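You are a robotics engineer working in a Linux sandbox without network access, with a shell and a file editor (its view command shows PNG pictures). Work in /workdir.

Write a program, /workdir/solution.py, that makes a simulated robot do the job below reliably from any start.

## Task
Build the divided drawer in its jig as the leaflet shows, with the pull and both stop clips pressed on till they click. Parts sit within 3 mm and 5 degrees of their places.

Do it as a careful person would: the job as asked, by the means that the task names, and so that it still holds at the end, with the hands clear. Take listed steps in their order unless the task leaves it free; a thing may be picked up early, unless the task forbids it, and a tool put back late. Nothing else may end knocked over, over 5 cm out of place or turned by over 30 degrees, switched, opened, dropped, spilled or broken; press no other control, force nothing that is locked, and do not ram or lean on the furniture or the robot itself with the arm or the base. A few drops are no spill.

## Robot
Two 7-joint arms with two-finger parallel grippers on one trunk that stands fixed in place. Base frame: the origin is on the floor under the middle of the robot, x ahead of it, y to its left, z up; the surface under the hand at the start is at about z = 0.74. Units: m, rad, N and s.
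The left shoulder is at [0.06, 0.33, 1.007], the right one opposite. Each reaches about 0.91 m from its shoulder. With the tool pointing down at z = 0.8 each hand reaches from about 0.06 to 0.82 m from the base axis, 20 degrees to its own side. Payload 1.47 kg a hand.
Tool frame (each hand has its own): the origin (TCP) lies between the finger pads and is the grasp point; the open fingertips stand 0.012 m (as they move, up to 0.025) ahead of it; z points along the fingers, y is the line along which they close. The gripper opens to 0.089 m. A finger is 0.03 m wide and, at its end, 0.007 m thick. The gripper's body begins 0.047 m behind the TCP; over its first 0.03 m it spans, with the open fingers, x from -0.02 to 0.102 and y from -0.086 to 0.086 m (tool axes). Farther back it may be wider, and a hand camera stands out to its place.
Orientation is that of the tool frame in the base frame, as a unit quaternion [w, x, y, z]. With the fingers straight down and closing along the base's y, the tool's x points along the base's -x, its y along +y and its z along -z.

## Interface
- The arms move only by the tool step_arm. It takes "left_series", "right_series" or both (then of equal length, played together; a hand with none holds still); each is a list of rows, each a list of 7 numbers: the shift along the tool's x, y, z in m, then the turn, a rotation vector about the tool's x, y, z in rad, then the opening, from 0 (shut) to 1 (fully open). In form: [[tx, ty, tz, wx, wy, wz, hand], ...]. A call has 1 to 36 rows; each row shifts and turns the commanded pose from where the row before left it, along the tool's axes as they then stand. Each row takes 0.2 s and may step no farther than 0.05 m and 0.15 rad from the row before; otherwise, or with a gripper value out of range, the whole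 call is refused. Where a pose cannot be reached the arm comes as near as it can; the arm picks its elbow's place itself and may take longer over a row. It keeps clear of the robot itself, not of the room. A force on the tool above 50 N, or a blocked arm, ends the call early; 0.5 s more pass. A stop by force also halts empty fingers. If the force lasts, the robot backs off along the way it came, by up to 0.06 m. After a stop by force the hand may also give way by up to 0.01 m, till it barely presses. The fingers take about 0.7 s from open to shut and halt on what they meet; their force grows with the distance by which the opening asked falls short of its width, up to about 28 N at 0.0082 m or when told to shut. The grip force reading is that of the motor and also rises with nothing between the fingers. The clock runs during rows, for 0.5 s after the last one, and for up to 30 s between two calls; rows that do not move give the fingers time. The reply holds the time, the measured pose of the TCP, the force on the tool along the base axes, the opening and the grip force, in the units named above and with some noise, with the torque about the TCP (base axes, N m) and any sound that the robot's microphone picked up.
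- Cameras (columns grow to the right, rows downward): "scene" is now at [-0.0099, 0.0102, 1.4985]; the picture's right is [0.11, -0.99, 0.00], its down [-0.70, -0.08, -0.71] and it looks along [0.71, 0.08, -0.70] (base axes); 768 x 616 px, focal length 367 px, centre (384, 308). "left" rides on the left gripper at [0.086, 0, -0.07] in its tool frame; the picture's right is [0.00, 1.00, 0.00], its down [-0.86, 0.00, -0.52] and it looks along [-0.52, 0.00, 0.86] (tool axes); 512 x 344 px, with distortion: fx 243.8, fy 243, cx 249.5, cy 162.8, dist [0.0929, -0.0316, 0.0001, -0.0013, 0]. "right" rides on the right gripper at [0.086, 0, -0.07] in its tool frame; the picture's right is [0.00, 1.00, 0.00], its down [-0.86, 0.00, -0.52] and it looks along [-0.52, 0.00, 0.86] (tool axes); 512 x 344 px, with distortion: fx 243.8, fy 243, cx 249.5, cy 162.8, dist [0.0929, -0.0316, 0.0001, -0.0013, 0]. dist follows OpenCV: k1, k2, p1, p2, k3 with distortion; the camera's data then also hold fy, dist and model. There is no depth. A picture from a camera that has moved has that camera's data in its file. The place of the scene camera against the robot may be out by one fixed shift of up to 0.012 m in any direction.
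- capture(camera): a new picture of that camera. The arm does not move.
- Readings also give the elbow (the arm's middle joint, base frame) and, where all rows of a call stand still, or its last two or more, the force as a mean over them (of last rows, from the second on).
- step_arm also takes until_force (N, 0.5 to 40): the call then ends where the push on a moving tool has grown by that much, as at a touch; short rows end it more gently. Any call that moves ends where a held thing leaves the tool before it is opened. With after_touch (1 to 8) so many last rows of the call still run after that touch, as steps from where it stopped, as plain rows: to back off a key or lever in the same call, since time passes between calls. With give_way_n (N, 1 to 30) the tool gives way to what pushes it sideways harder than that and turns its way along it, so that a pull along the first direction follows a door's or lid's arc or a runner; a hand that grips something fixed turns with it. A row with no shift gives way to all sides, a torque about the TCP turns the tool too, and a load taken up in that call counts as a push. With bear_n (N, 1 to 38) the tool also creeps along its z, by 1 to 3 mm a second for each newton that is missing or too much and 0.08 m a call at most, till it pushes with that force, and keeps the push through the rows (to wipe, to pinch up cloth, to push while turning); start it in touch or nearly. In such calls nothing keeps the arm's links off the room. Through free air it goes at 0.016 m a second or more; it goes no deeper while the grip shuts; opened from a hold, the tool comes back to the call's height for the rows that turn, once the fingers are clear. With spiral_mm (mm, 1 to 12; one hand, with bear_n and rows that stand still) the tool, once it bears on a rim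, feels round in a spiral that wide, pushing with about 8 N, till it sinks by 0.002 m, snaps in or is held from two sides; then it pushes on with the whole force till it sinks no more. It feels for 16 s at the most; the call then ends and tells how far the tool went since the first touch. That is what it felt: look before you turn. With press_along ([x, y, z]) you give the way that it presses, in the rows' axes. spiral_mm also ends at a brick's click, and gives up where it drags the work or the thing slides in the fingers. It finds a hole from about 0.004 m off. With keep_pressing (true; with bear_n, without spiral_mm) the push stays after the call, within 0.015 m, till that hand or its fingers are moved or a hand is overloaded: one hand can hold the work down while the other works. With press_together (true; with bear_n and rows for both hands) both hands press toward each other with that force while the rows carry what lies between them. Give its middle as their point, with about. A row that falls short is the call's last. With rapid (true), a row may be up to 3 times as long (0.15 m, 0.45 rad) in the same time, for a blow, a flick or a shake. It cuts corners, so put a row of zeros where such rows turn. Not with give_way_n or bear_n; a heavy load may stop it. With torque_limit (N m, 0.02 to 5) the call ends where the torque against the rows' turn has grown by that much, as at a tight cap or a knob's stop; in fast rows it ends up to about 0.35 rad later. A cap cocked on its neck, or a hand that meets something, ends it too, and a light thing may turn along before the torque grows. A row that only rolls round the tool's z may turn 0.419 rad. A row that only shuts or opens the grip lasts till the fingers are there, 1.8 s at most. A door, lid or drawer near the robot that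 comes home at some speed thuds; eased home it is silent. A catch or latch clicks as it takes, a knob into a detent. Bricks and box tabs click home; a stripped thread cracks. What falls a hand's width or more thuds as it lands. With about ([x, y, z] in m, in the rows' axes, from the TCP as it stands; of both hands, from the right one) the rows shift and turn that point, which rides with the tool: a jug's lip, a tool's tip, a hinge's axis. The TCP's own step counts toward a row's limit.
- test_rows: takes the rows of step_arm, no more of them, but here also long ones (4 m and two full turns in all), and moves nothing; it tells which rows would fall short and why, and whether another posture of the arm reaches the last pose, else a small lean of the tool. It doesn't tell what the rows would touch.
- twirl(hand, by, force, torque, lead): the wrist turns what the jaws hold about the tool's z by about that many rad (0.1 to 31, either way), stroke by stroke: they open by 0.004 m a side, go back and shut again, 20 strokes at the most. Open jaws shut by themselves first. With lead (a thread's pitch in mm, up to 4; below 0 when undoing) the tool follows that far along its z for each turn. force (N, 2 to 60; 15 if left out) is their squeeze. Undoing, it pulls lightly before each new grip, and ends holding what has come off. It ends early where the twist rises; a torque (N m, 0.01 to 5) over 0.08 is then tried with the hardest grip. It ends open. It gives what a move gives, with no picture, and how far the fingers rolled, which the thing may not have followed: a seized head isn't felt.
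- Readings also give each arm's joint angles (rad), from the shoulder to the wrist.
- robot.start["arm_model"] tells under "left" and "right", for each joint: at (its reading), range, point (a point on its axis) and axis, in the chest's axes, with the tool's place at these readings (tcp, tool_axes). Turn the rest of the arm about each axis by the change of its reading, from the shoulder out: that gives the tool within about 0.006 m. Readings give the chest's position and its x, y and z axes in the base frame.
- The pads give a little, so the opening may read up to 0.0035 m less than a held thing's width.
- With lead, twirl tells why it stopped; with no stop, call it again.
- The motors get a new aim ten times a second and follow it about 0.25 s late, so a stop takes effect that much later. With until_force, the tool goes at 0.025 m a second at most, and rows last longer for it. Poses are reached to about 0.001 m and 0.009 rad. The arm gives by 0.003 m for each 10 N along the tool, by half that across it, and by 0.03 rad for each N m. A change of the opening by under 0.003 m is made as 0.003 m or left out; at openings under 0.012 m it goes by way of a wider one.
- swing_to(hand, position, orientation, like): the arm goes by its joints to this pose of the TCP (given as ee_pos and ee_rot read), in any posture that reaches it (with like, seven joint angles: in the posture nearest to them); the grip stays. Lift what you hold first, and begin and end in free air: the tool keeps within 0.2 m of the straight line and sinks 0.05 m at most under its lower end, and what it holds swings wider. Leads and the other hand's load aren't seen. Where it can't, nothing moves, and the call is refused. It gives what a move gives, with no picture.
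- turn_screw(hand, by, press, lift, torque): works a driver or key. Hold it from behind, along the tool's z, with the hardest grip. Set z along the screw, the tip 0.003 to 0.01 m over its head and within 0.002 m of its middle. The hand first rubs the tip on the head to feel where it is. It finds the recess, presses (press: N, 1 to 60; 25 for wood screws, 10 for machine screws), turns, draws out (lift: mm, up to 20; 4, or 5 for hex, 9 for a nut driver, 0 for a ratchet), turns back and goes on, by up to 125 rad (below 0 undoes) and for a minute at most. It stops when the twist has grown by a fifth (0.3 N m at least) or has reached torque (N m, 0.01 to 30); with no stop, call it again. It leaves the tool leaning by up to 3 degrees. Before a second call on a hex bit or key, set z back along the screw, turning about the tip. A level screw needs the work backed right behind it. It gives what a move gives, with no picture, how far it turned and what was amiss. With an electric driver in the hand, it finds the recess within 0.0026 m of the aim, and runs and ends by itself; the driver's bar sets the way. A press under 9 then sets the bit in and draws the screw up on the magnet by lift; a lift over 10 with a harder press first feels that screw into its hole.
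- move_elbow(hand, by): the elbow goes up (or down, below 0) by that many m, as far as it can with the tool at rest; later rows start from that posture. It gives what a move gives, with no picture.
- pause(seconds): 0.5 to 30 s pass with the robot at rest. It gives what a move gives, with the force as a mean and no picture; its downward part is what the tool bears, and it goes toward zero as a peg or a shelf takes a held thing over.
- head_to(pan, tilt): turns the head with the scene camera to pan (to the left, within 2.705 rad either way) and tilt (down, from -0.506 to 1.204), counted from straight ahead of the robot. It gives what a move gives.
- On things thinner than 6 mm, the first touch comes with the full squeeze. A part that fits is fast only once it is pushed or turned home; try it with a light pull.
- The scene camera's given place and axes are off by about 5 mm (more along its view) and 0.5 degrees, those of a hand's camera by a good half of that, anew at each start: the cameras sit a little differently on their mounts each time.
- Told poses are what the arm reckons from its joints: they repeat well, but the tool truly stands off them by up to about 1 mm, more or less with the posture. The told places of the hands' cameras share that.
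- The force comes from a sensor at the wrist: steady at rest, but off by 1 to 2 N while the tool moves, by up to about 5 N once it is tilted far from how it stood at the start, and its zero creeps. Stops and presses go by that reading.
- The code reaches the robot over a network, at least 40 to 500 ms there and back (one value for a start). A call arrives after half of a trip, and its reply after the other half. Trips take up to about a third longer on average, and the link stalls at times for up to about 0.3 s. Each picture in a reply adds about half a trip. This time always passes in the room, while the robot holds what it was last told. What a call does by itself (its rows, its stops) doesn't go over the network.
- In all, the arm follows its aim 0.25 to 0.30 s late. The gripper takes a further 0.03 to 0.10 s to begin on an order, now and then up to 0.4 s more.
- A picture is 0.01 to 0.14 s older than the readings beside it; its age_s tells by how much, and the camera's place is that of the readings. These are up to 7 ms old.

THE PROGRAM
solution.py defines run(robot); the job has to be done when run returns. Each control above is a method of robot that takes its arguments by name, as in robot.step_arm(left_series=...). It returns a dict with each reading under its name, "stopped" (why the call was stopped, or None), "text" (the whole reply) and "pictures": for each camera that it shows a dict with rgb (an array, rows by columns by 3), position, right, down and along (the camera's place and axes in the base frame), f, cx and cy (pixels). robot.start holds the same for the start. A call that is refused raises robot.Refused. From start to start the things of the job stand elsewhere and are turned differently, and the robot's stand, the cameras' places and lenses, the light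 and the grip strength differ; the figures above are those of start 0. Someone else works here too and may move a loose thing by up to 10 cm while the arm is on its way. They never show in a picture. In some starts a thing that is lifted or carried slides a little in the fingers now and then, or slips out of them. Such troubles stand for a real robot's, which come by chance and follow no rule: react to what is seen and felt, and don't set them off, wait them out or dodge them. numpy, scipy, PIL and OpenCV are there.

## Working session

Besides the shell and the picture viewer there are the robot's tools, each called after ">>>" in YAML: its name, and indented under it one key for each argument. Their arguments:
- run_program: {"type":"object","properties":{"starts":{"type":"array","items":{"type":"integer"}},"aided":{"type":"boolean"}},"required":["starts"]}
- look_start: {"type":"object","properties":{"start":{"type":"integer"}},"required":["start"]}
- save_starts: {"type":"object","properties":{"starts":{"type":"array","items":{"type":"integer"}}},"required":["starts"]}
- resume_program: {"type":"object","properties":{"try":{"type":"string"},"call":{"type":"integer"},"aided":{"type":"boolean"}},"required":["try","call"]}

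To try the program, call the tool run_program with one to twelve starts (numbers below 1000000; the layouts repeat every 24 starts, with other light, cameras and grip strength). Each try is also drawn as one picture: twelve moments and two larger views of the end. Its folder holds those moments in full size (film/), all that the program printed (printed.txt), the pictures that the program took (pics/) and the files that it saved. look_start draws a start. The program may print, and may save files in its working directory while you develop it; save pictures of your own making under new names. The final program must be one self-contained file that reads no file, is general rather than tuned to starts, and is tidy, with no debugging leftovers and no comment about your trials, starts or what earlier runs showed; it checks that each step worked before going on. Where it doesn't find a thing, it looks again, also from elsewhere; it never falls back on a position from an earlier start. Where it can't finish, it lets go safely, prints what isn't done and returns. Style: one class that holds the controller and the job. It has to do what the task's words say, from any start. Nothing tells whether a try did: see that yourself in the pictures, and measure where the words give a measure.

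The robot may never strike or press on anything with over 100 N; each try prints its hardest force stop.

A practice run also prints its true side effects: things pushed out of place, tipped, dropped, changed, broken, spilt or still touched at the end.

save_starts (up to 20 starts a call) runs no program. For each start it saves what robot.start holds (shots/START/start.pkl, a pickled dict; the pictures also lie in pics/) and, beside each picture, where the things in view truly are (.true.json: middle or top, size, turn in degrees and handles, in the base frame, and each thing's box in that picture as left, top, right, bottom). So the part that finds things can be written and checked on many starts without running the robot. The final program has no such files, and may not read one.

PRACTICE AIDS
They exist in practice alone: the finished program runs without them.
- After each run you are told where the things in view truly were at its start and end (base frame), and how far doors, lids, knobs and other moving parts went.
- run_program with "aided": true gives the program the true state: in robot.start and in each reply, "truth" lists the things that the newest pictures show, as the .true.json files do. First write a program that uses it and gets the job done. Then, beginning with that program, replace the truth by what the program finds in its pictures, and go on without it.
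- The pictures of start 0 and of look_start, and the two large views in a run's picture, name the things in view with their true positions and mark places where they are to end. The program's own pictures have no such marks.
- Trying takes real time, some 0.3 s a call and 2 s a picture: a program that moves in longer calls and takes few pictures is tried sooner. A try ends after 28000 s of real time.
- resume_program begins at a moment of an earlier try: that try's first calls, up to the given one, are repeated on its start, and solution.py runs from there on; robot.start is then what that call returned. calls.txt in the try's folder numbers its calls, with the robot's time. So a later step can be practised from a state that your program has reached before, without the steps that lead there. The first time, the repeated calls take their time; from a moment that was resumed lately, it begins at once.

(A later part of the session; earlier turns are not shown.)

```bash
cd /workdir && cat src/f_view.py src/g_fit.py src/h_survey.py
```

```text
    # ------------------------------------------------------------------ cameras

    @staticmethod
    def camera_pose(picture):
        pose = shift(*picture["position"])
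        pose[:3, :3] = Rotation.from_matrix(np.transpose([picture[key] for key in ("right", "down", "along")])).as_matrix()
        return pose

    def see(self, camera):
        return self.make_view(camera, self.robot.capture(camera=camera)["pictures"][camera])

    def make_view(self, camera, picture):
        """A picture freed of distortion, with its camera's true pose and the pixels that no finger covers."""
        lens = np.array([[picture["f"], 0, picture["cx"]], [0, picture.get("fy", picture["f"]), picture["cy"]], [0, 0, 1]])
        rgb, distortion = np.asarray(picture["rgb"], np.float32), np.array(picture.get("dist", np.zeros(5)), float)
        maps = cv2.initUndistortRectifyMap(lens, distortion, None, lens, rgb.shape[1::-1], cv2.CV_32FC1)
        free = cv2.remap(np.ones(rgb.shape[:2], np.uint8), *maps, cv2.INTER_NEAREST)
        view = Record(camera=camera, pose=self.camera_pose(picture) @ self.mounts[camera], lens=lens, maps={},
                      image=np.clip(cv2.remap(rgb, *maps, cv2.INTER_CUBIC, borderMode=cv2.BORDER_REPLICATE), 0, 255))
        if camera in HANDS:
            view.tool, view.opening = self.camera_pose(picture) @ inv(self.cameras[camera]), self.width(camera)
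            free[self.cover(view, view.tool, self.finger_boxes(view.opening)) > 0] = 0
        view.free = cv2.erode(free, np.ones((5, 5), np.uint8), borderValue=0, borderType=cv2.BORDER_CONSTANT) > 0
        view.tints = self.tints(view)
        return view

    def tints(self, view):
        """For each colour, how likely each pixel is to have it. The bare bench sets the white balance."""
        red, green, blue = np.log(cv2.GaussianBlur(view.image, (0, 0), 0.8) + 4).transpose(2, 0, 1)
        tones = np.dstack([red - green, blue - green, np.maximum(np.maximum(red, green), blue)])
        places = np.c_[self.bare[:, :2], np.full(len(self.bare), BENCH + MM)][self.bare[:, 2] > 0.02]
        places = places[self.pick(view.free, self.project(view, places)[0])]
        places = places[~self.hidden(view.pose[:3, 3], places, self.things())]
        if len(places) > 40 or view.camera not in self.balance:
            samples = self.pick(tones, self.project(view, places)[0]) if len(places) else tones[view.free]
            self.balance[view.camera] = np.median(samples, axis=0)
        view.tones = tones = tones - self.balance[view.camera]
        odds = {}
        for colour, (*middle, angle, along, across, bright) in COLOURS.items():
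            axes = np.float32(turn("z", angle)[:3, :3] / [along, across, bright])
            odds[colour] = (1 + (((tones - np.float32(middle)) @ axes) ** 2).sum(2) / 8) ** -5.5 / (along * across * bright)
        odds["bench"] *= 3
        total = sum(odds.values()) + 0.05
        return {colour: np.float16(value / total) for colour, value in odds.items()}

    @staticmethod
    def project(view, points):
        """Pixels and depths of points."""
        local = (points - view.pose[:3, 3]) @ (view.pose[:3, :3] @ view.lens.T)
        return local[..., :2] / np.maximum(local[..., 2:], 0.005), local[..., 2]

    @staticmethod
    def cast(view, pixels, height):
        """The points at a height that pixels show."""
        rays = np.c_[pixels, np.ones(len(pixels))] @ inv(view.lens).T @ view.pose[:3, :3].T
        return view.pose[:3, 3] + rays * (height - view.pose[2, 3]) / np.minimum(rays[:, 2:], -1e-3)

    @staticmethod
    def pick(image, pixels):
        """An image's values at the nearest pixels; those outside get the values of its border."""
        columns, rows = (np.clip(pixels[..., k] + 0.5, 0, image.shape[1 - k] - 1).astype(int) for k in (0, 1))
        return image[rows, columns]

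    def cover(self, view, pose, boxes):
        """The pixels that boxes cover."""
        mask = np.zeros(view.image.shape[:2], np.uint8)
        for box in boxes:
            pixels, depths = self.project(view, carry(pose, np.array(list(itertools.product(*box.reshape(3, 2))))))
            if depths.max() > 0.02:
                cv2.fillConvexPoly(mask, cv2.convexHull(np.round(pixels * 4).astype(np.int32)), 1, shift=2)
        return mask

    def hidden(self, eye, points, things):
        """Which of the points are hidden from an eye by one of the things."""
        hidden = np.zeros(len(points), bool)
        for thing in (thing for thing in things if thing.kind not in ("trunk", "bench")):
            shape, inward = self.shapes[thing.kind], inv(thing.pose)
            start = carry(inward, eye[None])[0]
            rays = carry(inward, points) - start + 1e-12
            rows = np.arange(len(points))
            for cells in (np.c_[shape.middle - shape.size / 2, shape.middle + shape.size / 2].reshape(1, 6), shape.cells):
                ends = (cells.reshape(-1, 3, 2) - start[:, None]) / rays[rows, None, :, None]
                enter, leave = ends.min(3).max(2), ends.max(3).min(2)
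                rows = rows[((enter < leave) & (leave > 0) & (enter < 1 - 0.0006 / norm(rays[rows], axis=1)[:, None])).any(1)]
            hidden[rows] = True
        return hidden

    def viewpoints(self, hand, target, distance, count, things):
        """Tool poses from which a hand's camera sees a point, as unlike each other as may be."""
        found, skin = [], self.hand_skin(FULL_OPENING)
        for lean, facing in itertools.product((5, 20, 35, 50), range(0, 360, 30)):
            tool = turn("z", facing) @ turn("y", -lean) @ turn("x", 180)
            camera = tool @ self.cameras[hand]
            for extra in (0, 0.05, 0.1, 0.17):
                eye = target - (distance + extra) * camera[:3, 2]
                tool[:3, 3] = eye - camera[:3, 3]
                joints, top = self.solve(hand, tool), self.overhead(hand, tool, skin)
                if (joints is not None and joints[3] < 2.7 and self.solve(hand, top, joints) is not None
                        and all(self.is_clear(hand, joints, pose, skin, things, 0.025) for pose in (tool, top))):
                    cost = lean / 400 + abs(joints[6]) / 50 + 3 * extra + 0.5 * self.hidden(eye, target[None], things)[0]
                    found.append(Record(tool=tool, joints=joints, along=camera[:3, 2], cost=cost))
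                    break
        chosen = []
        while found and len(chosen) < count:
            chosen.append(max(found, key=lambda spot: -spot.cost + min(
                [0.7] + [norm(spot.along - other.along) for other in chosen])))
            found = [spot for spot in found if norm(spot.along - chosen[-1].along) > 0.15]
        return sorted(chosen, key=lambda spot: spot.joints[6])

    # ------------------------------------------------------------------ fitting shapes to pictures

    def trace(self, view, edges, spacing):
        """Points along edges, about `spacing` pixels apart in a view, and the edges' directions there."""
        lengths = norm(edges[:, 1] - edges[:, 0], axis=1)
        counts = np.ceil(np.clip(lengths / 0.0007, 1, 200)).astype(int)
        owner = np.repeat(np.arange(len(edges)), counts)
        shares = (np.arange(len(owner)) - (np.cumsum(counts) - counts)[owner] + 0.5) / counts[owner]
        steps = ((edges[:, 1] - edges[:, 0]) / counts[:, None])[owner]
        points = edges[owner, 0] + steps * (shares * counts[owner])[:, None]
        pixels, depths = self.project(view, points)
        sizes = norm(self.project(view, points + steps)[0] - pixels, axis=1)
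        inner = (0.5 - np.abs(shares - 0.5)) * counts[owner] * sizes > 1
        shown = inner & (depths > 0.03) & (np.abs(pixels / view.image.shape[1::-1] - 0.5) < 0.49).all(1)
        weights = shown * np.minimum(sizes / spacing * np.clip(60 / (sizes * counts[owner] + 1), 1, 4) ** 0.5, 1)
        chosen = np.diff(np.floor(np.cumsum(weights)), prepend=0) > 0
        return points[chosen], unit(steps[chosen])

    def outline(self, view, thing, others=(), spacing=4.0):
        """The points of a thing's edges that a view shows. Where they are its rim, it lies to their left."""
        eye = view.pose[:3, 3]
        points, along = self.trace(view, carry(thing.pose, self.shapes[thing.kind].edges), spacing)
        facing = ~self.hidden(eye, points, [thing])
        points, along = points[facing], along[facing]
        shown = self.pick(view.free, self.project(view, points)[0]) & ~self.hidden(eye, points, others)
        points, along = points[shown], along[shown]
        across = unit(np.cross(along, points - eye)) * 0.004 * norm(points - eye, axis=1, keepdims=True)
        left, right = self.hidden(eye, eye + 9 * (np.vstack([points + across, points - across]) - eye), [thing]).reshape(2, -1)
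        return Record(view=view, points=points, along=np.where(left[:, None], along, -along), rim=left != right,
                      missing=np.sum(~shown))

    def measure(self, view, points, along, reach):
        """For points on edges: how far (pixels) the picture's nearest clear edge lies to their left, how clear
        it is, and by how many pixels a shift of the point would take it to the left."""
        pixels, depths = self.project(view, points)
        ahead = unit(self.project(view, points + along * 1e-4)[0] - pixels)
        left = np.c_[ahead[:, 1], -ahead[:, 0]]
        steps = np.arange(-reach - 1, reach + 1.1, 0.5)
        grid = (pixels[:, None] + steps[:, None] * left[:, None]).astype(np.float32)
        colours = np.mean([cv2.remap(view.image, grid + np.float32(k * ahead[:, None]), None, cv2.INTER_CUBIC)
                           for k in (-1, 0, 1)], axis=0)
        slopes = norm(colours[:, 2:] - colours[:, :-2], axis=2)
        clarity = slopes[:, 1:-1] / (colours.mean((1, 2))[:, None] + 60) * 25
        peaks = (slopes[:, 1:-1] >= slopes[:, 2:]) & (slopes[:, 1:-1] > slopes[:, :-2])
        best = np.argmax(peaks * clarity / (1 + 0.5 * clarity) * np.exp(-(steps[2:-2] / reach) ** 2), axis=1)
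        rows = np.arange(len(points))
        before, peak, after = (slopes[rows, best + k] for k in range(3))
        misses = steps[best + 2] + np.clip(0.25 * (after - before) / (2 * peak - before - after + 1e-6), -0.25, 0.25)
        gains = np.c_[left, -(left * pixels).sum(1)] @ view.lens @ view.pose[:3, :3].T / depths[:, None]
        return misses, (peaks * clarity ** 2 / (1 + clarity ** 2))[rows, best], gains

    def align(self, outlines, frame, doubt, reaches=(3, 2, 1.5), play=0.0):
        """The motion that lays outlines on their pictures' edges, and the share of their points that then lie on one.

        `doubt` is how far they may be off along and about the frame's axes; each camera may be off by `play`.
        """
        outlines = [outline for outline in outlines if len(outline.points)]
        if not outlines:
            return np.eye(4), 0.0
        scale = np.r_[doubt, np.full(3 * len(outlines), play + 1e-7)]
        state = np.zeros(len(scale))
        for reach in reaches:
            motion, shifts = nudges(frame, state[None, :6])[0], state[6:].reshape(-1, 3)
            blocks = []
            for k, outline in enumerate(outlines):
                points = carry(motion, outline.points) + shifts[k]
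                misses, clarity, gains = self.measure(outline.view, points, outline.along @ motion[:3, :3].T, reach)
                slopes = np.zeros((len(points), len(outlines) + 2, 3))
                slopes[:, 0], slopes[:, 1] = gains @ frame[:3, :3], np.cross(points - frame[:3, 3], gains) @ frame[:3, :3]
                slopes[:, k + 2] = gains
                blocks.append(np.c_[misses, clarity, slopes.reshape(len(points), -1) * scale])
            table = np.vstack(blocks)
            misses, clarity, slopes = table[:, 0], table[:, 1], table[:, 2:]
            step = np.zeros(len(scale))
            for width in (reach, reach / 2, reach / 3, reach / 3):
                weights = clarity / (1 + ((misses - slopes @ step) / width) ** 2) ** 2
                step = np.linalg.solve(slopes.T * weights @ slopes + np.eye(len(scale)),
                                       slopes.T @ (weights * misses) - state / scale)
            state += step * scale
        return nudges(frame, state[None, :6])[0], np.mean(clarity * (np.abs(misses - slopes @ step) < 0.8))

    def cues(self, view, colour, blur):
        """Maps, blurred by so many pixels, of the edges' doubled direction, and of a colour's slope and presence."""
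        if "edges" not in view.maps:
            smooth = cv2.GaussianBlur(view.image, (0, 0), 0.7)
            dx, dy = cv2.Scharr(smooth, -1, 1, 0) / 32, cv2.Scharr(smooth, -1, 0, 1) / 32
            doubled = (dx * dx - dy * dy + 2j * dx * dy).sum(2)
            slope, normal = np.sqrt(np.abs(doubled)), np.exp(0.5j * np.angle(doubled))
            rows, columns = np.indices(slope.shape)
            sides = [cv2.remap(slope, np.float32(columns + k * normal.real), np.float32(rows + k * normal.imag),
                               cv2.INTER_LINEAR) for k in (-1, 1)]
            clarity = slope / (smooth.mean(2) + 60) * 40
            edges = normal ** 2 * (slope >= np.maximum(*sides)) * view.free * clarity ** 2 / (1 + clarity ** 2)
            view.maps["edges"] = np.float32(np.dstack([edges.real, edges.imag]))
        if (colour, blur) not in view.maps:
            for key in list(view.maps)[1:-3]:
                del view.maps[key]
            edges = cv2.GaussianBlur(view.maps["edges"], (0, 0), blur) * 2.5 * blur
            tint = cv2.GaussianBlur(np.float32(view.tints[colour]), (0, 0), blur)
            slopes = np.dstack(np.gradient(tint)[::-1]) * 2.5 * blur
            maps = np.dstack([edges / np.maximum(norm(edges, axis=2, keepdims=True), 1), slopes, tint])
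            view.maps[colour, blur] = np.pad(np.float16(maps[1:-1, 1:-1]), ((1, 1), (1, 1), (0, 0)))
        return view.maps[colour, blur]

    def likeness(self, outlines, colour, motions, blur):
        """How well the outlines of a thing of some colour match their pictures after each of these motions."""
        total, count = np.zeros(len(motions)), 0
        for outline in outlines:
            view = outline.view
            count += np.sum(outline.rim) + 0.3 * outline.missing + 3
            pixels, ahead = (self.project(view, carry(motions, points))[0]
                             for points in (outline.points, outline.points + outline.along * 1e-4))
            dx, dy = np.moveaxis(unit(ahead - pixels), 2, 0)
            cosine, sine, right, down, tint = np.moveaxis(np.float32(self.pick(self.cues(view, colour, blur), pixels)), 2, 0)
            total += (cosine * (dy * dy - dx * dx) - 2 * sine * dx * dy
                      + np.where(outline.rim, right * dy - down * dx + np.minimum(tint, 0.4), -0.25)).sum(1)
        return total / count

    def climb(self, guess, outlines, colour, doubt, blur, rounds):
        """Improves the `motion` by which a guess moves its outlines, in its `frame`, by random steps."""
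        pixel = min(norm(outline.view.pose[:3, 3] - guess.frame[:3, 3]) / outline.view.lens[0, 0] for outline in outlines)
        finest = np.minimum(0.4 * blur * pixel / np.repeat([1, guess.size], 3), doubt)
        for _ in range(rounds):
            sizes = finest * (1.5 * doubt / finest) ** (self.chance.random((100, 6)) ** 2)
            steps = self.chance.normal(size=(100, 6)) * sizes * (self.chance.random((100, 6)) < 0.5)
            steps[0] = 0
            trials = guess.motion + steps
            scores = (self.likeness(outlines, colour, nudges(guess.frame, trials), blur)
                      - 0.01 * ((trials / doubt) ** 2).sum(1))
            guess.motion, guess.score = trials[np.argmax(scores)], scores.max()

    def locate(self, part, seeds, views, doubt, others, frame=None, blurs=(3, 1.5)):
        """Guesses at a part's pose that start from seeds and match the views, the best first.

        `doubt` is how far a seed may be off, in the given frame or else in a level one at the part's middle.
        """
        shape, guesses = self.shapes[part.kind], []
        for seed in seeds:
            level = shift(*carry(seed, shape.middle[None])[0]) @ turn("z", heading(seed))
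            guesses.append(Record(kind=part.kind, pose=seed, seed=seed, frame=level if frame is None else frame,
                                  motion=np.zeros(6), size=shape.size.max() / 2))
        for blur in blurs:
            for guess in guesses:
                outlines = [self.outline(view, guess, others if len(guesses) < 12 else (), 2 * blur) for view in views]
                undo = guess.seed @ inv(guess.pose)
                for outline in outlines:
                    outline.points, outline.along = carry(undo, outline.points), outline.along @ undo[:3, :3].T
                self.climb(guess, outlines, part.colour, doubt, blur, 3 if len(guesses) > 11 else 12)
                guess.pose = nudges(guess.frame, guess.motion[None])[0] @ guess.seed
            guesses = sorted(guesses, key=lambda guess: -guess.score)[:max(4, len(guesses) // 4)]
        for guess in guesses:
            outlines = [self.outline(view, guess, others, 2) for view in views]
            guess.pose = self.align(outlines, guess.frame, doubt, (2, 1.5), MM)[0] @ guess.pose
            guess.outlines = [self.outline(view, guess, others, 2) for view in views]
            guess.score = self.likeness(guess.outlines, part.colour, np.eye(4)[None], 1.5)[0]
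        return sorted(guesses, key=lambda guess: -guess.score)

    # ------------------------------------------------------------------ getting to know the bench

    @staticmethod
    def from_tool(view):
        """A hand's view with its camera's pose given in the tool's frame."""
        return Record(**{**vars(view), "pose": inv(view.tool) @ view.pose, "free": True, "maps": {}})

    def finger_outlines(self, views):
        """The fingers' outlines in a hand's views, in the tool's frame."""
        outlines = []
        for view in map(self.from_tool, views):
            edges = np.array(FINGER_EDGES[int(view.opening > 0.055):]) * MM
            edges += [0, view.opening / 2, self.fingertip(view.opening)]
            points, along = self.trace(view, np.vstack([edges, edges[:, ::-1] * [1, -1, 1]]), 2)
            outlines.append(Record(view=view, points=points, along=along, rim=np.ones(len(points), bool), missing=0))
        return outlines

    def remount(self, views, motion):
        """Corrects a hand's camera and its views, in which things showed moved by a motion in the tool's frame."""
        hand, camera = views[0].camera, inv(views[0].tool) @ views[0].pose
        change = inv(camera) @ inv(motion) @ camera
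        self.mounts[hand] = self.mounts[hand] @ change
        for view in views:
            view.pose = view.pose @ change

    def calibrate(self, views):
        """Finds how a hand's camera sits, from where it sees the fingers at several openings."""
        guess, doubt = Record(frame=np.eye(4), motion=np.zeros(6), size=0.05), spread(3, 3, 3, 0.2, 0.2, 0.2)
        outlines = self.finger_outlines(views)
        for blur in (4, 2):
            self.climb(guess, outlines, "finger", doubt, blur, 15)
        self.remount(views, nudges(guess.frame, guess.motion[None])[0])
        self.remount(views, self.align(self.finger_outlines(views), guess.frame, doubt)[0])

    def recalibrate(self, fingers, others):
        """Brings the hands' cameras, the felt and the panels into agreement with the close views of each hand."""
        things = self.things()
        known = [thing for thing in things if thing.kind in PANELS + ("felt",)]
        for _ in range(3):
            for hand in HANDS:
                outlines = self.finger_outlines(fingers[hand])
                for view in others[hand]:
                    seen, inward = [self.outline(view, thing, things, 3) for thing in known], inv(view.tool)
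                    points, along = np.vstack([each.points for each in seen]), np.vstack([each.along for each in seen])
                    outlines.append(Record(view=self.from_tool(view), points=carry(inward, points), along=along @ inward[:3, :3].T))
                motion = self.align(outlines, np.eye(4), spread(3, 3, 3, 0.3, 0.3, 0.3), play=MM)[0]
                self.remount(fingers[hand] + others[hand], motion)
            for thing in known:
                outlines = [self.outline(view, thing, things, 3) for hand in HANDS for view in others[hand]]
                motion = self.align(outlines, shift(*self.middle(thing)), spread(3, 3, 0, 0, 0, 0.5), (2, 1.5), MM)[0]
                thing.pose = motion @ thing.pose

    def patches(self, view, mask, height, things=()):
        """The patches of a mask that none of the things covers: their places at a height over the bench, and areas."""
        mask = np.uint8(mask & view.free)
        for thing in things:
            if thing.kind not in ("bench", "trunk"):
                mask[cv2.dilate(self.cover(view, thing.pose, self.shapes[thing.kind].cells), np.ones((3, 3))) > 0] = 0
        count, labels, stats, middles = cv2.connectedComponentsWithStats(cv2.morphologyEx(mask, cv2.MORPH_OPEN, np.ones((3, 3))))
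        found = []
        for label in range(1, count):
            place, right, down = self.cast(view, middles[label] + [[0, 0], [1, 0], [0, 1]], BENCH + height)
            found.append(Record(place=place, area=stats[label, cv2.CC_STAT_AREA] * norm(np.cross(right - place, down - place)),
                                points=self.cast(view, np.argwhere(labels == label)[:, ::-1], BENCH + height)))
        return found

    def spot_felt(self, view):
        """The pose of the jig, from the felt of the drawer's bottom that lies in it, or None."""
        felt = Record(kind="felt", colour="felt")
        for patch in self.patches(view, view.tints["felt"] > 0.5, 0.0137):
            if 0.6 < patch.area / np.prod(self.shapes["felt"].size[:2]) < 1.3:
                narrow = np.linalg.eigh(np.cov(patch.points[:, :2].T))[1][:, 0]
                seed = shift(*patch.place[:2], BENCH) @ turn("z", np.degrees(np.arctan(narrow[1] / narrow[0])))
                guess = self.locate(felt, [seed], [view], spread(10, 10, 0, 0, 0, 4), ())[0]
                if guess.score > 0.8:
                    return guess.pose
        return None

    def spot_leaflet(self, views, near=None):
        """The pose of the leaflet, which leans back somewhere behind the jig, or None."""
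        seeds = [near] if near is not None else [
            self.jig.pose @ shift(x, y) @ turn("z", yaw - 90) @ turn("x", -29)
            for x in (0.14, 0.19, 0.24, 0.29) for y in np.arange(-0.3, 0.31, 0.05) for yaw in (-12, 12)]
        guess = self.locate(Record(kind="sheet", colour="white"), seeds, views, spread(25, 25, 0, 0, 0, 10),
                            [thing for thing in self.things() if thing.kind != "leaflet"], blurs=(6, 3, 1.5))[0]
        return guess.pose if guess.score > 0.45 else None

    def place_jig(self, pose):
        for thing in self.fixtures:
            if thing.kind in ("jig", "bottom", "felt"):
                thing.pose = pose

    def measure_felt(self, views):
        """Corrects the pose of the jig by close views. The felt's rim shows best in hue alone."""
        felt, panels = Record(kind="felt", colour="felt"), [thing for thing in self.things() if thing.kind in PANELS]
        felt = self.locate(felt, [self.jig.pose], views, spread(15, 15, 0, 0, 0, 1), panels, blurs=(10, 5, 2))[0]
        if felt.score < FAINT:
            raise Setback("the drawer's bottom is not where the head saw it")
        hues = [Record(**{**vars(view), "image": 128 + 600 * view.tones[..., [0, 0, 0]]}) for view in views]
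        outlines = [self.outline(view, felt, panels, 2) for view in hues]
        self.place_jig(self.align(outlines, felt.pose, spread(3, 3, 0, 0, 0, 0.5), (4, 4, 3), MM)[0] @ felt.pose)

    def spot_panels(self, views):
        """Finds the panels, which stand in racks on both sides of the jig. Long ones are sought first."""
        for part in sorted((part for part in self.parts if part.kind in PANELS), key=lambda part: -self.shapes[part.kind].size[0]):
            guesses = []
            for side, group in ((1, views["left"]), (-1, views["right"])):
                taken = [(inv(self.jig.pose) @ thing.pose)[1, 3] for thing in self.things() if thing.kind == "rack"]
                seeds = [self.jig.pose @ shift(0, y, 0.004) for y in side * np.arange(0.2, 0.5, 0.008)
                         if all(abs(y - other) > 0.028 for other in taken)]
                guesses += self.locate(part, seeds, group, spread(15, 4, 0, 0, 0, 1), self.things())[:1]
                guesses[-1].views = group
            best = max(guesses, key=lambda guess: guess.score)
            best = self.locate(part, [best.pose, best.pose @ turn("z", 180)], best.views, spread(5, 1, 0, 0, 0, 0.5),
                               self.things(), blurs=(1.5,))[0]
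            if best.score > 0.4:
                part.pose = best.pose
                self.add_fixture("rack", best.pose)

    def map_bench(self, view):
        """Lists places on the bench's top, each with its distance from the rim, which is dark and square to the jig."""
        xs, ys = np.arange(-0.6, 0.47, 0.005), np.arange(-1, 1, 0.005)
        grid = carry(self.jig.pose, np.stack(np.meshgrid(xs, ys, 0, indexing="ij"), -1)[:, :, 0])
        brightness = self.pick(view.tones[..., 2], self.project(view, grid)[0])
        along = np.median(brightness[:, np.abs(grid[0, :, 1]) < 0.15], axis=1)
        across = np.percentile(brightness[np.abs(xs - 0.1) < 0.3], 70, axis=0)
        front = max([xs[0], *xs[(along < -0.15) & (xs < -0.16)]])
        rim = ys[across < np.maximum(ndimage.median_filter(across, 41) - 0.1, -0.3)]
        right, left = max([ys[0], *rim[rim < -0.5]]), min([ys[-1], *rim[rim > 0.5]])
        room = np.minimum.outer(np.minimum(xs - front, xs[-1] - xs), np.minimum(ys - right, left - ys)) - 0.005
        table = np.dstack([grid[..., :2], room])[::2, ::2].reshape(-1, 3)
        self.bare = table[table[:, 2] > 0]
        self.bare_tree = cKDTree(self.bare[:, :2])

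    def correct_head(self, view):
        """Finds how the head's camera truly sits, from the things whose places the hands have measured."""
        felt = next(thing for thing in self.fixtures if thing.kind == "felt")
        moved = self.locate(Record(kind="felt", colour="felt"), [felt.pose], [view], spread(12, 12, 12, 0, 0, 0.3), (),
                            blurs=(6, 3, 1.5))[0].pose @ inv(felt.pose)
        known = [thing for thing in self.things() if thing is felt or thing.kind in PANELS + ("bin",)]
        for reaches in ((3, 2), (1.5, 1.5)):
            change = inv(view.pose) @ inv(moved) @ view.pose
            self.mounts["scene"], view.pose = self.mounts["scene"] @ change, view.pose @ change
            outlines = [self.outline(view, thing, self.things(), 3) for thing in known]
            moved = self.align(outlines, self.jig.pose, spread(3, 3, 6, 0.4, 0.4, 0.4), reaches)[0]
```

>>> run_program:
  starts: [216,217,218,219,5011,5006]
  aided: true

```text
start 216: the program ran to its end; ended at 1891 s after 901 calls; force stops 0; side effects: none; picture: runs/026_start216/film.png
truly, at the start (base frame, m): drawer front middle [0.6, 0.495, 0.778], turned 0.0 degrees; drawer back middle [0.6, 0.445, 0.778], turned 0.0 degrees; drawer side middle [0.61, -0.188, 0.774], turned 0.0 degrees; short divider middle [0.605, 0.302, 0.765], turned 0.0 degrees; long divider middle [0.6, 0.395, 0.765], turned 0.0 degrees; drawer side middle [0.61, -0.235, 0.774], turned 0.0 degrees; short divider middle [0.605, -0.142, 0.765], turned 0.0 degrees; long divider middle [0.6, 0.348, 0.765], turned 0.0 degrees; drawer bin middle [0.685, -0.449, 0.762], turned 77.0 degrees; drawer bin middle [0.544, -0.331, 0.762], turned -123.0 degrees; drawer bin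 middle [0.859, -0.273, 0.762], turned 173.0 degrees; stop clip middle [0.739, -0.225, 0.75], turned -97.0 degrees; stop clip middle [0.445, -0.295, 0.75], turned -120.0 degrees; edge pull middle [0.429, -0.044, 0.747], turned 45.0 degrees; drawer bottom middle [0.61, 0.08, 0.747], turned -90.0 degrees; drawer leaflet middle [0.854, 0.099, 0.873], turned -95.0 degrees
truly, at the end (base frame, m): drawer front middle [0.513, 0.079, 0.781], turned -90.0 degrees; drawer back middle [0.707, 0.079, 0.781], turned -90.0 degrees; drawer side middle [0.61, 0.214, 0.784], turned 0.0 degrees; short divider middle [0.61, 0.123, 0.775], turned 0.0 degrees; long divider middle [0.642, 0.079, 0.775], turned 90.0 degrees; drawer side middle [0.61, -0.055, 0.784], turned -180.0 degrees; short divider middle [0.61, 0.035, 0.775], turned 0.0 degrees; long divider middle [0.58, 0.079, 0.775], turned -90.0 degrees; drawer bin middle [0.674, 0.166, 0.776], turned 90.0 degrees; drawer bin middle [0.674, 0.079, 0.776], turned -90.0 degrees; drawer bin middle [0.674, -0.008, 0.776], turned 90.0 degrees; stop clip middle [0.707, 0.169, 0.815], turned 90.0 degrees; stop clip middle [0.707, -0.011, 0.815], turned 89.0 degrees; edge pull middle [0.504, 0.079, 0.808], turned -90.0 degrees
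built

start 217: the program ran to its end; ended at 1549 s after 695 calls; force stops 0; side effects: none; picture: runs/026_start217/film.png
truly, at the start (base frame, m): drawer front middle [0.4, 0.395, 0.778], turned 0.0 degrees; drawer back middle [0.4, 0.345, 0.778], turned 0.0 degrees; drawer side middle [0.41, -0.288, 0.774], turned 0.0 degrees; short divider middle [0.405, 0.202, 0.765], turned 0.0 degrees; long divider middle [0.4, 0.295, 0.765], turned 0.0 degrees; drawer side middle [0.41, -0.335, 0.774], turned 0.0 degrees; short divider middle [0.405, -0.242, 0.765], turned 0.0 degrees; long divider middle [0.4, 0.248, 0.765], turned 0.0 degrees; drawer bin middle [0.685, -0.263, 0.762], turned 40.0 degrees; drawer bin middle [0.463, -0.533, 0.762], turned 75.0 degrees; drawer bin middle [0.382, -0.467, 0.762], turned 94.0 degrees; stop clip middle [0.232, -0.114, 0.75], turned 96.0 degrees; stop clip middle [0.689, -0.428, 0.75], turned 151.0 degrees; edge pull middle [0.24, -0.463, 0.747], turned 143.0 degrees; drawer bottom middle [0.41, -0.02, 0.747], turned -90.0 degrees; drawer leaflet middle [0.681, 0.079, 0.873], turned -90.0 degrees
truly, at the end (base frame, m): drawer front middle [0.313, -0.02, 0.781], turned -90.0 degrees; drawer back middle [0.507, -0.02, 0.781], turned -90.0 degrees; drawer side middle [0.411, 0.115, 0.784], turned 0.0 degrees; short divider middle [0.41, 0.025, 0.775], turned 0.0 degrees; long divider middle [0.441, -0.02, 0.775], turned -90.0 degrees; drawer side middle [0.41, -0.154, 0.784], turned -180.0 degrees; short divider middle [0.41, -0.063, 0.775], turned 0.0 degrees; long divider middle [0.379, -0.02, 0.775], turned -90.0 degrees; drawer bin middle [0.473, 0.068, 0.776], turned 89.0 degrees; drawer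 bin middle [0.474, -0.02, 0.776], turned 90.0 degrees; drawer bin middle [0.474, -0.107, 0.776], turned 90.0 degrees; stop clip middle [0.507, 0.07, 0.815], turned -90.0 degrees; stop clip middle [0.507, -0.11, 0.815], turned 90.0 degrees; edge pull middle [0.303, -0.02, 0.808], turned -90.0 degrees
built

start 218: the program ran to its end; ended at 1562 s after 785 calls; force stops 0; side effects: none; picture: runs/026_start218/film.png
truly, at the start (base frame, m): drawer front middle [0.65, 0.395, 0.778], turned 0.0 degrees; drawer back middle [0.65, 0.345, 0.778], turned 0.0 degrees; drawer side middle [0.66, -0.288, 0.774], turned 0.0 degrees; short divider middle [0.655, 0.202, 0.765], turned 0.0 degrees; long divider middle [0.65, 0.295, 0.765], turned 0.0 degrees; drawer side middle [0.66, -0.335, 0.774], turned 0.0 degrees; short divider middle [0.655, -0.242, 0.765], turned 0.0 degrees; long divider middle [0.65, 0.248, 0.765], turned 0.0 degrees; drawer bin middle [0.817, -0.301, 0.762], turned -113.0 degrees; drawer bin middle [0.528, -0.428, 0.762], turned -179.0 degrees; drawer bin middle [0.881, -0.428, 0.762], turned 86.0 degrees; stop clip middle [0.632, -0.488, 0.75], turned -41.0 degrees; stop clip middle [0.48, -0.179, 0.75], turned 50.0 degrees; edge pull middle [0.508, -0.253, 0.747], turned -108.0 degrees; drawer bottom middle [0.66, -0.02, 0.747], turned -90.0 degrees
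truly, at the end (base frame, m): drawer front middle [0.563, -0.02, 0.781], turned -90.0 degrees; drawer back middle [0.757, -0.02, 0.781], turned -90.0 degrees; drawer side middle [0.66, 0.114, 0.784], turned 0.0 degrees; short divider middle [0.661, 0.024, 0.775], turned 0.0 degrees; long divider middle [0.692, -0.02, 0.775], turned -90.0 degrees; drawer side middle [0.66, -0.154, 0.784], turned 180.0 degrees; short divider middle [0.661, -0.064, 0.775], turned 0.0 degrees; long divider middle [0.629, -0.02, 0.775], turned -90.0 degrees; drawer bin middle [0.724, 0.067, 0.776], turned -90.0 degrees; drawer bin middle [0.724, -0.021, 0.776], turned -90.0 degrees; drawer bin middle [0.723, -0.108, 0.776], turned 90.0 degrees; stop clip middle [0.757, -0.11, 0.815], turned 90.0 degrees; stop clip middle [0.757, 0.07, 0.815], turned -90.0 degrees; edge pull middle [0.553, -0.02, 0.808], turned -90.0 degrees
built

start 219: the program ran to its end; ended at 1455 s after 727 calls; force stops 0; side effects: none; picture: runs/026_start219/film.png
truly, at the start (base frame, m): drawer front middle [0.45, 0.445, 0.778], turned 0.0 degrees; drawer back middle [0.45, 0.395, 0.778], turned 0.0 degrees; drawer side middle [0.46, -0.238, 0.774], turned 0.0 degrees; short divider middle [0.455, 0.252, 0.765], turned 0.0 degrees; long divider middle [0.45, 0.345, 0.765], turned 0.0 degrees; drawer side middle [0.46, -0.285, 0.774], turned 0.0 degrees; short divider middle [0.455, -0.192, 0.765], turned 0.0 degrees; long divider middle [0.45, 0.298, 0.765], turned 0.0 degrees; drawer bin middle [0.53, -0.392, 0.762], turned 43.0 degrees; drawer bin middle [0.721, -0.404, 0.762], turned 59.0 degrees; drawer bin middle [0.377, -0.398, 0.762], turned 40.0 degrees; stop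 clip middle [0.382, -0.155, 0.75], turned 70.0 degrees; stop clip middle [0.285, -0.188, 0.75], turned -91.0 degrees; edge pull middle [0.283, -0.42, 0.747], turned 149.0 degrees; drawer bottom middle [0.46, 0.03, 0.747], turned -90.0 degrees; drawer leaflet middle [0.788, -0.055, 0.873], turned -85.0 degrees
truly, at the end (base frame, m): drawer front middle [0.363, 0.03, 0.781], turned -90.0 degrees; drawer back middle [0.557, 0.03, 0.781], turned -90.0 degrees; drawer side middle [0.46, 0.164, 0.784], turned 0.0 degrees; short divider middle [0.46, 0.074, 0.775], turned 0.0 degrees; long divider middle [0.491, 0.031, 0.775], turned -90.0 degrees; drawer side middle [0.46, -0.104, 0.784], turned -180.0 degrees; short divider middle [0.46, -0.014, 0.775], turned 0.0 degrees; long divider middle [0.429, 0.03, 0.775], turned -90.0 degrees; drawer bin middle [0.524, 0.119, 0.776], turned 90.0 degrees; drawer bin middle [0.523, 0.031, 0.776], turned 90.0 degrees; drawer bin middle [0.524, -0.057, 0.776], turned 90.0 degrees; stop clip middle [0.557, 0.12, 0.815], turned -90.0 degrees; stop clip middle [0.557, -0.06, 0.815], turned -90.0 degrees; edge pull middle [0.353, 0.03, 0.808], turned -90.0 degrees
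built

start 5011: the program ran to its end; ended at 1621 s after 798 calls; force stops 0; side effects: none; picture: runs/026_start5011/film.png
truly, at the start (base frame, m): drawer front middle [0.7, 0.395, 0.778], turned 0.0 degrees; drawer back middle [0.7, 0.345, 0.778], turned 0.0 degrees; drawer side middle [0.71, -0.288, 0.774], turned 0.0 degrees; short divider middle [0.705, 0.202, 0.765], turned 0.0 degrees; long divider middle [0.7, 0.295, 0.765], turned 0.0 degrees; drawer side middle [0.71, -0.335, 0.774], turned 0.0 degrees; short divider middle [0.705, -0.242, 0.765], turned 0.0 degrees; long divider middle [0.7, 0.248, 0.765], turned 0.0 degrees; drawer bin middle [0.874, -0.179, 0.762], turned 111.0 degrees; drawer bin middle [0.629, -0.437, 0.762], turned 114.0 degrees; drawer bin middle [0.91, -0.326, 0.762], turned -143.0 degrees; stop clip middle [0.519, -0.406, 0.75], turned -143.0 degrees; stop clip middle [0.53, -0.246, 0.75], turned -9.0 degrees; edge pull middle [0.809, -0.452, 0.747], turned 19.0 degrees
truly, at the end (base frame, m): drawer front middle [0.613, -0.02, 0.781], turned -90.0 degrees; drawer back middle [0.807, -0.02, 0.781], turned -90.0 degrees; drawer side middle [0.71, 0.114, 0.784], turned 0.0 degrees; short divider middle [0.711, 0.025, 0.775], turned 0.0 degrees; long divider middle [0.68, -0.019, 0.775], turned -90.0 degrees; drawer side middle [0.71, -0.154, 0.784], turned 180.0 degrees; short divider middle [0.711, -0.063, 0.775], turned 0.0 degrees; long divider middle [0.742, -0.019, 0.775], turned -90.0 degrees; drawer bin middle [0.774, 0.068, 0.776], turned 90.0 degrees; drawer bin middle [0.774, -0.018, 0.776], turned 90.0 degrees; drawer bin middle [0.774, -0.106, 0.776], turned -90.0 degrees; stop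 clip middle [0.807, -0.11, 0.815], turned -90.0 degrees; stop clip middle [0.807, 0.07, 0.815], turned -90.0 degrees; edge pull middle [0.604, -0.02, 0.808], turned -90.0 degrees
built

start 5006: the program ran to its end; ended at 2480 s after 1093 calls; force stops 0; side effects: none; picture: runs/026_start5006/film.png
truly, at the start (base frame, m): drawer front middle [0.45, 0.445, 0.778], turned 0.0 degrees; drawer back middle [0.45, 0.395, 0.778], turned 0.0 degrees; drawer side middle [0.46, -0.238, 0.774], turned 0.0 degrees; short divider middle [0.455, 0.252, 0.765], turned 0.0 degrees; long divider middle [0.45, 0.345, 0.765], turned 0.0 degrees; drawer side middle [0.46, -0.285, 0.774], turned 0.0 degrees; short divider middle [0.455, -0.192, 0.765], turned 0.0 degrees; long divider middle [0.45, 0.298, 0.765], turned 0.0 degrees; drawer bin middle [0.623, -0.181, 0.762], turned 106.0 degrees; drawer bin middle [0.669, -0.323, 0.762], turned -68.0 degrees; drawer bin middle [0.536, -0.468, 0.762], turned -35.0 degrees; stop clip middle [0.311, -0.206, 0.75], turned 160.0 degrees; stop clip middle [0.391, -0.41, 0.75], turned -85.0 degrees; edge pull middle [0.273, -0.373, 0.747], turned -129.0 degrees; drawer bottom middle [0.46, 0.03, 0.747], turned -90.0 degrees; drawer leaflet middle [0.721, 0.09, 0.873], turned -91.0 degrees
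truly, at the end (base frame, m): drawer front middle [0.363, 0.03, 0.781], turned -90.0 degrees; drawer back middle [0.557, 0.03, 0.781], turned -90.0 degrees; drawer side middle [0.46, 0.164, 0.784], turned 0.0 degrees; short divider middle [0.461, 0.073, 0.775], turned 0.0 degrees; long divider middle [0.43, 0.029, 0.775], turned -90.0 degrees; drawer side middle [0.46, -0.104, 0.784], turned -180.0 degrees; short divider middle [0.461, -0.015, 0.775], turned 0.0 degrees; long divider middle [0.492, 0.03, 0.775], turned -90.0 degrees; drawer bin middle [0.523, 0.118, 0.776], turned 90.0 degrees; drawer bin middle [0.524, 0.03, 0.776], turned -90.0 degrees; drawer bin middle [0.524, -0.057, 0.776], turned 90.0 degrees; stop clip middle [0.557, 0.12, 0.815], turned -90.0 degrees; stop clip middle [0.557, -0.06, 0.815], turned 90.0 degrees; edge pull middle [0.353, 0.03, 0.808], turned -90.0 degrees
built
```

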